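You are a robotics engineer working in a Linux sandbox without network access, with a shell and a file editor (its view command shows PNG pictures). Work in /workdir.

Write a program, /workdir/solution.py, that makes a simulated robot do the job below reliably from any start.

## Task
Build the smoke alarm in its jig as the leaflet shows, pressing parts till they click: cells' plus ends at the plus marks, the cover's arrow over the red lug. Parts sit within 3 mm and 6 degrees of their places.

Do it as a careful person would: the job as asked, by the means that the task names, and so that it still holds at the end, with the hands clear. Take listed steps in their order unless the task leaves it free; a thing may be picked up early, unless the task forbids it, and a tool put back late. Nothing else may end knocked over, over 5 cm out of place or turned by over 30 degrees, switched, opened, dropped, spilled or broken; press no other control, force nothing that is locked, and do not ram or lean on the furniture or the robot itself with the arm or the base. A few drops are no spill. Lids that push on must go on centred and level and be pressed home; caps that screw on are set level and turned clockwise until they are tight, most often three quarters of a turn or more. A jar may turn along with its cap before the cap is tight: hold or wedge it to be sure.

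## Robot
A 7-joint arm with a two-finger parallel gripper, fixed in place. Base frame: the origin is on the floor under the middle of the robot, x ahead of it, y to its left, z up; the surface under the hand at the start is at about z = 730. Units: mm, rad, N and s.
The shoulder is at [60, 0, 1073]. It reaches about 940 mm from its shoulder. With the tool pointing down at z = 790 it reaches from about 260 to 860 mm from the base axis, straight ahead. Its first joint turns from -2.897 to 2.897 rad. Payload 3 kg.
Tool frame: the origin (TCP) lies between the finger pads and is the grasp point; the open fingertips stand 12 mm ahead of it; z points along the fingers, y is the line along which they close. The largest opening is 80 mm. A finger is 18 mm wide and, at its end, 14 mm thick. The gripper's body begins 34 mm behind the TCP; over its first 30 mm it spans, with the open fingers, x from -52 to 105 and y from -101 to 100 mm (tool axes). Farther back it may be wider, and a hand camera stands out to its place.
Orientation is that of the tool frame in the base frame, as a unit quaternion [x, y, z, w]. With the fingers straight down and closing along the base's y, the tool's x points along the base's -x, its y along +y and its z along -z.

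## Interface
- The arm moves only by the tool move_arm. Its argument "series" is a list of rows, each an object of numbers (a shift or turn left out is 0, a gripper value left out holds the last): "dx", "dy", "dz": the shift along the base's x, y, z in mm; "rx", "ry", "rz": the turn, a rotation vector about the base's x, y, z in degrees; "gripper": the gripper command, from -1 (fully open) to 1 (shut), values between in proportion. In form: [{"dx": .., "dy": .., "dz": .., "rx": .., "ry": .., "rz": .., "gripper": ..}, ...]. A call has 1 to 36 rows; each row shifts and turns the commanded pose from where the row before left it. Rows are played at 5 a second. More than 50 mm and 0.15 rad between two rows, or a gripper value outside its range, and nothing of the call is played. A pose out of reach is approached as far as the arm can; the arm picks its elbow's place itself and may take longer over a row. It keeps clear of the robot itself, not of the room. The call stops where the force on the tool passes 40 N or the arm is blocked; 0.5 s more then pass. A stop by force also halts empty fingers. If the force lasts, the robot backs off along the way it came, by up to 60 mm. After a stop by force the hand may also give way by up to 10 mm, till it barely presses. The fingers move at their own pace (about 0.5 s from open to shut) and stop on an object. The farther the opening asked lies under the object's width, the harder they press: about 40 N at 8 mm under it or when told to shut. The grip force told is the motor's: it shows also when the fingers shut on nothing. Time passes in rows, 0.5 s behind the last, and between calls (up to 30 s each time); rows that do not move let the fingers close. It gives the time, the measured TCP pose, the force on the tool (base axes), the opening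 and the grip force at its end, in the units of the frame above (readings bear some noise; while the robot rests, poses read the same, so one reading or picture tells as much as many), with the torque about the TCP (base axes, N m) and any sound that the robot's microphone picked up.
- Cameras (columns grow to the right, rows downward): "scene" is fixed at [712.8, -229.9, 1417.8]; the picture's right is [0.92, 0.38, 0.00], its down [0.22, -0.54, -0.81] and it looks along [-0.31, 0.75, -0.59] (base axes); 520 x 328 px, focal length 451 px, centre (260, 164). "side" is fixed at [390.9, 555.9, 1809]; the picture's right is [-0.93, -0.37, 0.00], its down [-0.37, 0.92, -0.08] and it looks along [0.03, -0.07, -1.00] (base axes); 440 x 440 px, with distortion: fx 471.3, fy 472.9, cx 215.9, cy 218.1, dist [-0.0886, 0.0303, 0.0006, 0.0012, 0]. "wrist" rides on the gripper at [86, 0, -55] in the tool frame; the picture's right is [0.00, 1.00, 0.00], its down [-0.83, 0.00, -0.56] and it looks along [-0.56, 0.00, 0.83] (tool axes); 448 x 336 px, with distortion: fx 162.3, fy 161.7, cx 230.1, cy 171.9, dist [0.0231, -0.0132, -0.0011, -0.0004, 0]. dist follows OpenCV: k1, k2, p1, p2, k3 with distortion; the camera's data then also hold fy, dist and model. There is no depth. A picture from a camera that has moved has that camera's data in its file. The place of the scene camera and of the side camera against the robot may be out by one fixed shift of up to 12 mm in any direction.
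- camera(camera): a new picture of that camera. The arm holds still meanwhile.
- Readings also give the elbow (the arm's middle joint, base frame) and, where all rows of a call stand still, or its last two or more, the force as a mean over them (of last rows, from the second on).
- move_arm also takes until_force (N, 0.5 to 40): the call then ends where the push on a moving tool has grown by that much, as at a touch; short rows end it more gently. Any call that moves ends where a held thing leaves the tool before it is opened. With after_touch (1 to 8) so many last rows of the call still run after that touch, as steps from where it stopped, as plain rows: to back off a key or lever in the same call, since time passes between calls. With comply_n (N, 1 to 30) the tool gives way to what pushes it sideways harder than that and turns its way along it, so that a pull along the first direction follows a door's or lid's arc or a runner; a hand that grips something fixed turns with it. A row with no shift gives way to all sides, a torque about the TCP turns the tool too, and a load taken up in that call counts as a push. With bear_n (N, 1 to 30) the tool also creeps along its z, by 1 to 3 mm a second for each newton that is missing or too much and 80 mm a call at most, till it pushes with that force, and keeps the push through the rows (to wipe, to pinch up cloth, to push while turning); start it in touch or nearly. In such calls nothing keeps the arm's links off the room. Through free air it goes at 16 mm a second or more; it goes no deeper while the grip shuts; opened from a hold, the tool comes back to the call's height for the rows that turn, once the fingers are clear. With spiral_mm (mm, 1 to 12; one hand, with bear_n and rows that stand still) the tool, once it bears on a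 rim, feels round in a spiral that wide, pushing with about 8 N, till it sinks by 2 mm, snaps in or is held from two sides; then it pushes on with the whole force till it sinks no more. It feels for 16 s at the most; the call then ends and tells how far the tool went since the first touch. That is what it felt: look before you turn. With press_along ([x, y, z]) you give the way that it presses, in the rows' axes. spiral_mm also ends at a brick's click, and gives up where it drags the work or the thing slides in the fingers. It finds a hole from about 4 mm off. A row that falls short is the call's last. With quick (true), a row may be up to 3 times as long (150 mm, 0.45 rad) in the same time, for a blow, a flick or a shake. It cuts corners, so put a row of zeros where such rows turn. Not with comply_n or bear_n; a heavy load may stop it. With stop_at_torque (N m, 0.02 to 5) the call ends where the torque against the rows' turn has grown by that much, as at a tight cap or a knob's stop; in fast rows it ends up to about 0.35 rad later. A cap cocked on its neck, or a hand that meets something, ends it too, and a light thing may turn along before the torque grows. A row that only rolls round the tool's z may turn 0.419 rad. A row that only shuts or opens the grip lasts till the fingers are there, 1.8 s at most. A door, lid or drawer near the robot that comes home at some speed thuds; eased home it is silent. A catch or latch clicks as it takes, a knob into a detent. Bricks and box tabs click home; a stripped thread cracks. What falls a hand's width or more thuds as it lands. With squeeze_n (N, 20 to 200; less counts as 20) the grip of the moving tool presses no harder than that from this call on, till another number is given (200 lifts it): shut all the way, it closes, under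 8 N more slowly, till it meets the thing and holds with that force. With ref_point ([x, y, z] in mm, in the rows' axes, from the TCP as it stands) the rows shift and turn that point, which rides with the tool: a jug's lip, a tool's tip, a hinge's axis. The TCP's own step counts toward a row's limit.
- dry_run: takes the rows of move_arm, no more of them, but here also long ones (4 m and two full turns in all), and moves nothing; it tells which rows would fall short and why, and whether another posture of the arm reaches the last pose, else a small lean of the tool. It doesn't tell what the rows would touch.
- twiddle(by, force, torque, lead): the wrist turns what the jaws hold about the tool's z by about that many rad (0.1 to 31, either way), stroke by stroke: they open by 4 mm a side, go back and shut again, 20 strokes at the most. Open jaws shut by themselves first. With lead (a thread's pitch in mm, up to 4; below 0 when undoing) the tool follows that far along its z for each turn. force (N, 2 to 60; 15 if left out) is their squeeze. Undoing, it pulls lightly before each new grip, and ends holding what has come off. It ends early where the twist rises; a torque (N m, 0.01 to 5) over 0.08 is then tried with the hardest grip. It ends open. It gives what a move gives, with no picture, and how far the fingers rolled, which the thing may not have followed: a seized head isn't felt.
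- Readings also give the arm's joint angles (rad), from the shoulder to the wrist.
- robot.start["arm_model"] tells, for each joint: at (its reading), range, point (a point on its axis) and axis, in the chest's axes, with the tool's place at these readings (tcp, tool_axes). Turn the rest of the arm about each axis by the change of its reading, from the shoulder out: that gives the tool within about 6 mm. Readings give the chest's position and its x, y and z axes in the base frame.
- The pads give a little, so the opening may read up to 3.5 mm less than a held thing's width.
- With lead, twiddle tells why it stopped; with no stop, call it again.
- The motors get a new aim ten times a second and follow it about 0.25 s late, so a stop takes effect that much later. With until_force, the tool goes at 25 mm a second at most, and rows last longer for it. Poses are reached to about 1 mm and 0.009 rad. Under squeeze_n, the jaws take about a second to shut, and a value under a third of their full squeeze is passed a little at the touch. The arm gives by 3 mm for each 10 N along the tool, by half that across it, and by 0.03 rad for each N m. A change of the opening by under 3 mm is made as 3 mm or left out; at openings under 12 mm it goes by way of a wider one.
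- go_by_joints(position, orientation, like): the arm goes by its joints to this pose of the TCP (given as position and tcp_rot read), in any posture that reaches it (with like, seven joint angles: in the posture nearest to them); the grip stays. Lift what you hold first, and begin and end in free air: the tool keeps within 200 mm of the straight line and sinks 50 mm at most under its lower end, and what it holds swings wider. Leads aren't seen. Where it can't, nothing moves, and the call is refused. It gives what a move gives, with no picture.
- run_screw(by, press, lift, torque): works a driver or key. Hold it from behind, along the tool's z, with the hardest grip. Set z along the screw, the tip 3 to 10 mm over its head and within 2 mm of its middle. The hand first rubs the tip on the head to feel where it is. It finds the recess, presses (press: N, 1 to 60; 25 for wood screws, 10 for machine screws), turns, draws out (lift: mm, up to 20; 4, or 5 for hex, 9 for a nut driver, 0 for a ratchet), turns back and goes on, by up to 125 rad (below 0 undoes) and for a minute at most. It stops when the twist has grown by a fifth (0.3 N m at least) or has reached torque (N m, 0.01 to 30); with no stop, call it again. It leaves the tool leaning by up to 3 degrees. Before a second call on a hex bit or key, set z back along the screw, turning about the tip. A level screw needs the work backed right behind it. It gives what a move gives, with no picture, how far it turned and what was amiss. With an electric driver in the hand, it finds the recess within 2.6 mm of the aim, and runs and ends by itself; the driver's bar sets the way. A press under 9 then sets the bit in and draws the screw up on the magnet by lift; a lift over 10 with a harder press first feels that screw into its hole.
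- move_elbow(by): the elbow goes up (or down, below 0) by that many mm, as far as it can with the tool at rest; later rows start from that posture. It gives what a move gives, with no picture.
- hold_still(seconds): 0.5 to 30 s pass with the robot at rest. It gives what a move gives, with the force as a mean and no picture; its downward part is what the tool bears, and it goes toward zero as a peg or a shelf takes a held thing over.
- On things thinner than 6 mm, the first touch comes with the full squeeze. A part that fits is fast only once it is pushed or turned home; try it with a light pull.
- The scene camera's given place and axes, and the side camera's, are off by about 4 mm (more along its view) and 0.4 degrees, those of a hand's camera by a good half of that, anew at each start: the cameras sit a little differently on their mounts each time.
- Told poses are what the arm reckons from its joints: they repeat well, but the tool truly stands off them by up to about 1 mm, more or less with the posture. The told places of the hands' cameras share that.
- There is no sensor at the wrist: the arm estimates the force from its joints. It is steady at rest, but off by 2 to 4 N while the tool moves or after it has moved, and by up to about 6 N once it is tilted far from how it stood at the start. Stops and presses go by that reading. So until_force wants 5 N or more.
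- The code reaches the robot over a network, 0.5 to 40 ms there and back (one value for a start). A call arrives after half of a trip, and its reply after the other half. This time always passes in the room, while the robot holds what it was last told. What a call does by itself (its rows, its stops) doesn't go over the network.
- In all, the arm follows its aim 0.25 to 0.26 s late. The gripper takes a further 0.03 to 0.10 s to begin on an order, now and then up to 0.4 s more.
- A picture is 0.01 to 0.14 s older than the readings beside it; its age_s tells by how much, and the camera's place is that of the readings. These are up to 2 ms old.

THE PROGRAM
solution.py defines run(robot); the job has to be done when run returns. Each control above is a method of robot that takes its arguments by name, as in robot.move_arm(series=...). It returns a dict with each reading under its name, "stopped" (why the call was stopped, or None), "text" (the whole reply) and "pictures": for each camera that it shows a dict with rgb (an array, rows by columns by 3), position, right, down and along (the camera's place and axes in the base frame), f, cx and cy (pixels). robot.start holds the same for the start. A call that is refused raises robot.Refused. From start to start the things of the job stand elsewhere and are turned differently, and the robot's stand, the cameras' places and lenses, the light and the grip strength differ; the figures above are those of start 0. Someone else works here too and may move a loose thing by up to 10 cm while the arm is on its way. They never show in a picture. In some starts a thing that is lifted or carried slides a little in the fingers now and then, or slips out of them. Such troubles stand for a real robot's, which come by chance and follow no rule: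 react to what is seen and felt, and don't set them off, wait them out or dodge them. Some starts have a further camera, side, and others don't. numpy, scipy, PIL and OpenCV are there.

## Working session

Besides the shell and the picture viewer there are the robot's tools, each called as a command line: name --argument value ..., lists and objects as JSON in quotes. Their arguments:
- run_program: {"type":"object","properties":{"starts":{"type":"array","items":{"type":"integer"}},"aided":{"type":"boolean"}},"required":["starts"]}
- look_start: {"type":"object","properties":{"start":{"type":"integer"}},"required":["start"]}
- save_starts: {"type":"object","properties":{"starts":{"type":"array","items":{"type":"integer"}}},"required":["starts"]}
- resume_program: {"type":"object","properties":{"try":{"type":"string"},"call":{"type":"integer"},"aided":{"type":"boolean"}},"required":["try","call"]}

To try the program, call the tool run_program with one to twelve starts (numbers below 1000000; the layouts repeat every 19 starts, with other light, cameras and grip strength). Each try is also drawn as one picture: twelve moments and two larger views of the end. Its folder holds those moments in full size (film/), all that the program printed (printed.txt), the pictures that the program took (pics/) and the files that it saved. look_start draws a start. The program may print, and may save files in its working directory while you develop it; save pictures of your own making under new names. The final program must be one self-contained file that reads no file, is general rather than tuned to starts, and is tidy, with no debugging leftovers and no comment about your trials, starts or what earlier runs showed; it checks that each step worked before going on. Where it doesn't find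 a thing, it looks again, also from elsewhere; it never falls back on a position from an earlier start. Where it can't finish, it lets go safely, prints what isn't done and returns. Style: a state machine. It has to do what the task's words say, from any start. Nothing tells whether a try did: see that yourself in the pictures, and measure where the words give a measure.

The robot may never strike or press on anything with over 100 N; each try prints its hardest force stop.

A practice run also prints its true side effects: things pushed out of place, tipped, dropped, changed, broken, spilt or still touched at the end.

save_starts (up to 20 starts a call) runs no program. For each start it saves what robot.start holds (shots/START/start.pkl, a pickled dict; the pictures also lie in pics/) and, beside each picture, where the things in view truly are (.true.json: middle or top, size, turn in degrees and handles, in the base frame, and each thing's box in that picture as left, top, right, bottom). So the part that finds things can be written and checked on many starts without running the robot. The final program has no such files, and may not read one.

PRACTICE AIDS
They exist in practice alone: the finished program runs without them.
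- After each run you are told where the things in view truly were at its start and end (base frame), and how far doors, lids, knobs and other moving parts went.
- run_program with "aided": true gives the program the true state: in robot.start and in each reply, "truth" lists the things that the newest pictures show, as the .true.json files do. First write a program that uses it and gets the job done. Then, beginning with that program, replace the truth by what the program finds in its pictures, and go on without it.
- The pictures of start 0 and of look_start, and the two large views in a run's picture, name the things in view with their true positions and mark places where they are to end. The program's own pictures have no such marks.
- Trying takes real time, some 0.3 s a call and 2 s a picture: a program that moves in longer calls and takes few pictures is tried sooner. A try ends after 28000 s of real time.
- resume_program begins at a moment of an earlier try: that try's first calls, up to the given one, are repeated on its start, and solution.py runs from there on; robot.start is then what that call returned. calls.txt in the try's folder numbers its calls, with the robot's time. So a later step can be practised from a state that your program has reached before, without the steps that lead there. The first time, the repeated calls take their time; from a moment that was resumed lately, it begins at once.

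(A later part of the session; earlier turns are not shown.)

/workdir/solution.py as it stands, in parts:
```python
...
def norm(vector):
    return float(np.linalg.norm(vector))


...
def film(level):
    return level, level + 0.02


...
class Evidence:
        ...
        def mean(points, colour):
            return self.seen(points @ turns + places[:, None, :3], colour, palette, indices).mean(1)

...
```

View /workdir/tmp/a.png

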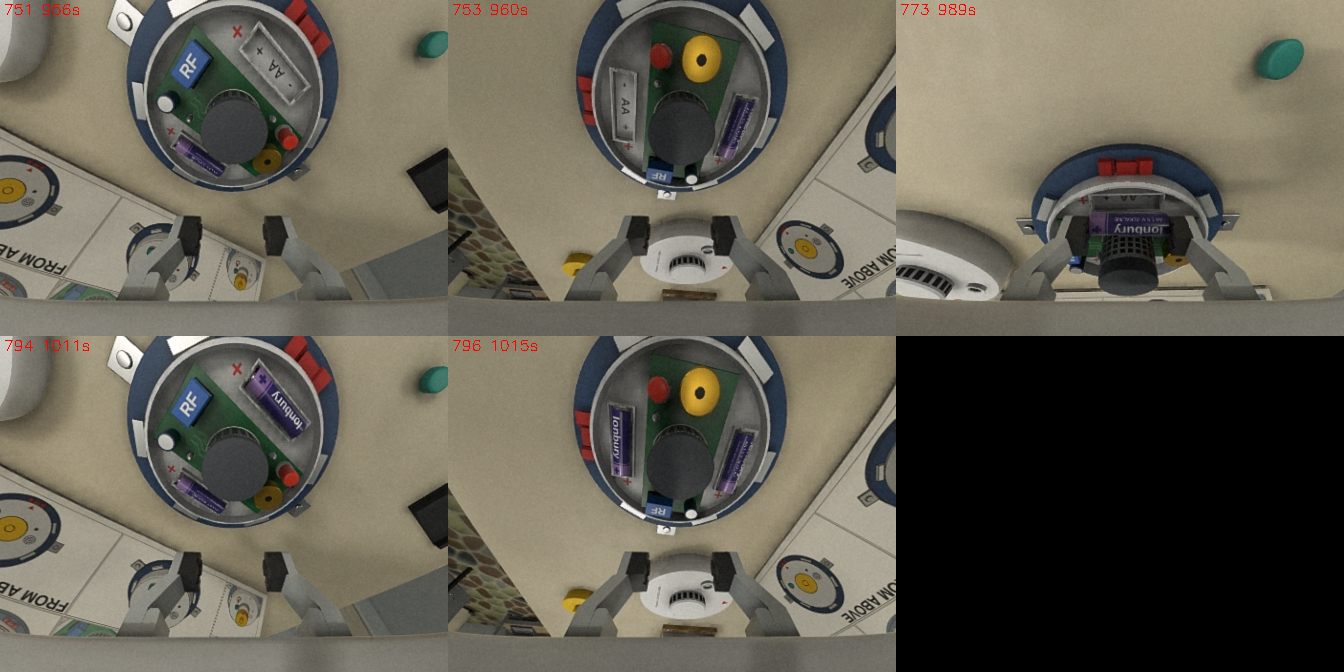

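```bash
cd /workdir && export OMP_NUM_THREADS=1 && cat > tmp/meas041.py <<'EOF'
import numpy as np
# true end places as reported by run 041: x, y, z, yaw
E={107:dict(shell=(407,490,748,-45),board=(410,494,757,-46),screen=(410,494,763),chamber=(410,494,755,-46),emitter=(405,500,761,133),receiver=(416,488,761,134),horn=(383,527,758),radio=(434,454,760,132),lid=(410,494,779),c1=(444,527,750,-45),c2=(377,461,750,-46),cover=(410,494,769,-45),button=(429,447,783),cap=(410,494,791)),
108:dict(shell=(443,456,748,-45),board=(447,460,757,-45),screen=(446,460,763),chamber=(447,460,755,-46),emitter=(441,465,761,-45),receiver=(452,454,761,-46),horn=(419,493,758),radio=(470,420,760,135),pipe=(404,474,761),lid=(446,460,779),c1=(480,492,750,-45),c2=(413,426,750,-46),cover=(446,459,769,-44),button=(465,413,783),cap=(446,459,791)),
109:dict(shell=(407,492,748,-45),board=(411,496,757,-45),screen=(411,496,763),chamber=(411,496,755,-45),emitter=(405,501,761,-45),receiver=(416,490,761,-46),horn=(383,529,758),radio=(435,456,760,-46),pipe=(368,509,761),lid=(411,496,779),c1=(443,529,750,-45),c2=(377,462,750,-45),cover=(410,495,769,-44),button=(429,449,783),cap=(410,495,791)),
110:dict(shell=(512,385,748,-45),board=(516,388,757,-45),screen=(516,388,763),chamber=(516,388,755,-44),emitter=(510,394,761,134),receiver=(521,383,761,136),horn=(488,421,758),radio=(540,349,760,-45),pipe=(473,402,761),lid=(516,388,779),c2=(482,355,750,-45),c1=(549,422,750,-45),cover=(515,389,769,-44),button=(534,342,783),cap=(515,389,791)),
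111:dict(shell=(372,455,748,-46),board=(375,459,757,-45),screen=(376,459,763),chamber=(375,459,755,-43),emitter=(369,464,761,-43),receiver=(381,453,761,135),horn=(347,492,758),radio=(399,419,760,-45),pipe=(332,472,761),lid=(376,459,779),c1=(409,492,750,-46),c2=(342,426,750,-46),cover=(375,459,769,-46),button=(393,412,783),cap=(375,459,791)),
112:dict(shell=(407,491,748,-45),board=(411,495,757,-45),screen=(410,495,763),chamber=(411,495,755,-45),emitter=(405,500,761,135),receiver=(416,489,761,135),horn=(383,528,758),radio=(434,455,760,135),pipe=(368,509,761),lid=(410,495,779),c2=(377,461,750,-45),c1=(444,527,750,-45),cover=(411,494,769,-45),button=(430,448,783),cap=(411,494,791)),
113:dict(shell=(548,421,748,-45),board=(552,425,757,-45),screen=(553,425,763),chamber=(552,425,755,-45),emitter=(546,430,761,135),receiver=(558,419,761,-46),horn=(524,458,758),radio=(576,385,760,-45),pipe=(509,438,761),lid=(553,425,779),c1=(585,457,750,-45),c2=(519,391,750,-45),cover=(552,424,769,-44),button=(571,378,783),cap=(552,424,791)),
114:dict(shell=(442,526,748,-45),board=(445,529,757,-44),screen=(446,529,763),chamber=(445,529,755,-44),emitter=(440,534,761,136),receiver=(451,523,761,-44),horn=(418,562,758),radio=(470,490,760,136),pipe=(403,542,761),lid=(446,529,779),c2=(412,496,750,-45),c1=(479,563,750,-45),cover=(446,529,769,-45),button=(464,483,783),cap=(446,529,791)),
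115:dict(shell=(512,385,748,-46),board=(517,388,757,-46),screen=(516,387,763),chamber=(517,388,755,-45),emitter=(511,394,761,136),receiver=(522,382,761,134),horn=(489,421,758),radio=(540,348,760,134),pipe=(474,402,761),lid=(516,387,779),c2=(482,355,750,-46),c1=(550,421,750,-46),cover=(516,388,769,-45),button=(534,341,783),cap=(516,388,791)),
116:dict(shell=(443,527,748,-45),board=(446,530,757,-45),screen=(446,530,763),chamber=(446,530,755,-43),emitter=(440,535,761,136),receiver=(452,525,761,136),horn=(419,563,758),radio=(470,490,760,133),pipe=(403,544,761),lid=(446,530,779),c2=(413,497,750,-46),c1=(480,563,750,-45),cover=(446,530,769,-45),button=(465,484,783),cap=(446,530,791))}
for k in E[108]:
    rel=np.array([np.subtract(e[k][:3],(*e['shell'][:2],0)) for e in E.values() if k in e],float)
    dev=np.linalg.norm(rel-rel.mean(0),axis=1).max()
    sym=180 if k in('emitter','receiver','radio') else 360
    yaw=max((abs((e[k][3]+45+sym/2)%sym-sym/2) for e in E.values() if k in e and len(e[k])>3),default=None)
    print('%-9s n=%d mean %s  worst spread %.1f mm  worst turn %s'%(k,len(rel),rel.mean(0).round(1),dev,yaw))
EOF
python3 tmp/meas041.py
for s in 107 108 109 110 111 112 113 114 115 116; do cmp solution.py runs/041_start$s/solution.py; grep -c ": seated" runs/041_start$s/printed.txt; done | xargs
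echo "--- file checks"; grep -nE "^(import|from) " solution.py; grep -niE "\bopen\(|imread|imwrite|pickle|np\.load|np\.save|truth|debug|todo|\btrial|run 0|start [0-9]|earlier run|/workdir" solution.py; grep -n "print(" solution.py; awk 'length>120' solution.py | wc -l
python3 - <<'EOF'
import cv2,glob,numpy as np
ims=[]
for s in range(107,117):
    im=cv2.imread('runs/041_start%d/film.png'%s); im=im[600:1000,640:1280]
    im=cv2.resize(im,None,fx=.72,fy=.72,interpolation=cv2.INTER_AREA); cv2.putText(im,str(s),(2,16),0,.5,(0,255,0),1); ims.append(im)
while len(ims)%3: ims.append(0*ims[0])
cv2.imwrite('tmp/ends.png',np.vstack([np.hstack(ims[i:i+3]) for i in range(0,len(ims),3)]))
EOF
```

```text
shell     n=10 mean [  0.   0. 748.]  worst spread 0.0 mm  worst turn 1.0
board     n=10 mean [  3.7   3.6 757. ]  worst spread 1.4 mm  worst turn 1.0
screen    n=10 mean [  3.7   3.5 763. ]  worst spread 1.5 mm  worst turn None
chamber   n=10 mean [  3.7   3.6 755. ]  worst spread 1.4 mm  worst turn 2.0
emitter   n=10 mean [ -2.1   8.9 761. ]  worst spread 1.3 mm  worst turn 2.0
receiver  n=10 mean [  9.2  -2.2 761. ]  worst spread 1.1 mm  worst turn 1.0
horn      n=10 mean [-24.   36.6 758. ]  worst spread 1.2 mm  worst turn None
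radio     n=10 mean [ 27.5 -36.2 760. ]  worst spread 0.9 mm  worst turn 3.0
pipe      n=9 mean [-39.1  17.1 761. ]  worst spread 1.1 mm  worst turn None
lid       n=10 mean [  3.7   3.5 779. ]  worst spread 1.5 mm  worst turn None
c1        n=10 mean [ 37.   36.5 750. ]  worst spread 1.1 mm  worst turn 1.0
c2        n=10 mean [-29.9 -29.8 750. ]  worst spread 0.9 mm  worst turn 1.0
cover     n=10 mean [  3.4   3.3 769. ]  worst spread 0.8 mm  worst turn 1.0
button    n=10 mean [ 22.1 -43.1 783. ]  worst spread 1.1 mm  worst turn None
cap       n=10 mean [  3.4   3.3 791. ]  worst spread 0.8 mm  worst turn None
15 15 15 15 15 15 15 15 15 15
--- file checks
8:import itertools
9:import math
10:import re
11:from dataclasses import dataclass, replace
12:from functools import cached_property, lru_cache
14:import cv2
15:import numpy as np
16:from scipy import ndimage
17:from scipy.spatial.transform import Rotation
1759:        self.todo = list(STEPS_OF_LEAFLET)
1777:        return self.todo[0] if self.todo else None
1798:        for step in self.todo:
2151:            self.todo.pop(0)
2154:            return self.finish if not self.todo else self.survey if uncovered else self.locate
2167:        bases = {step.base for step in self.todo}
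1793:                print(f"{self.subject}: {trouble}")
1799:            print(f"not done: {step.name}")
2150:            print(f"{step.name}: seated")
2158:        print(f"{step.name}: it is not in its seat")
0
```

View /workdir/tmp/ends.png

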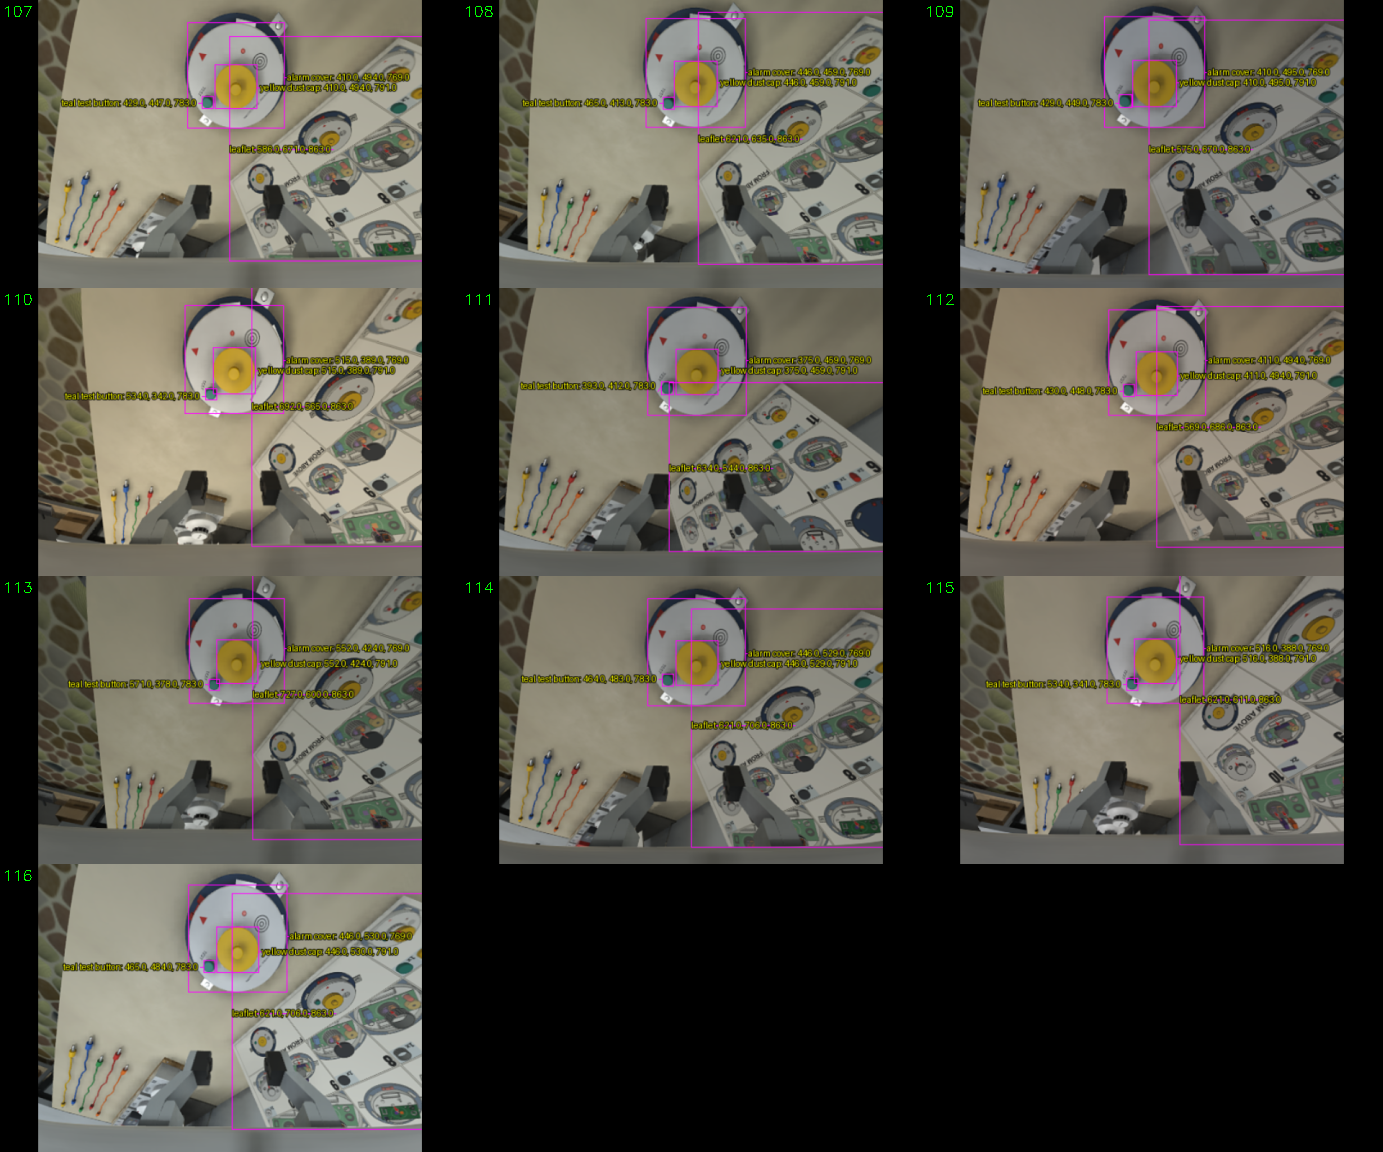

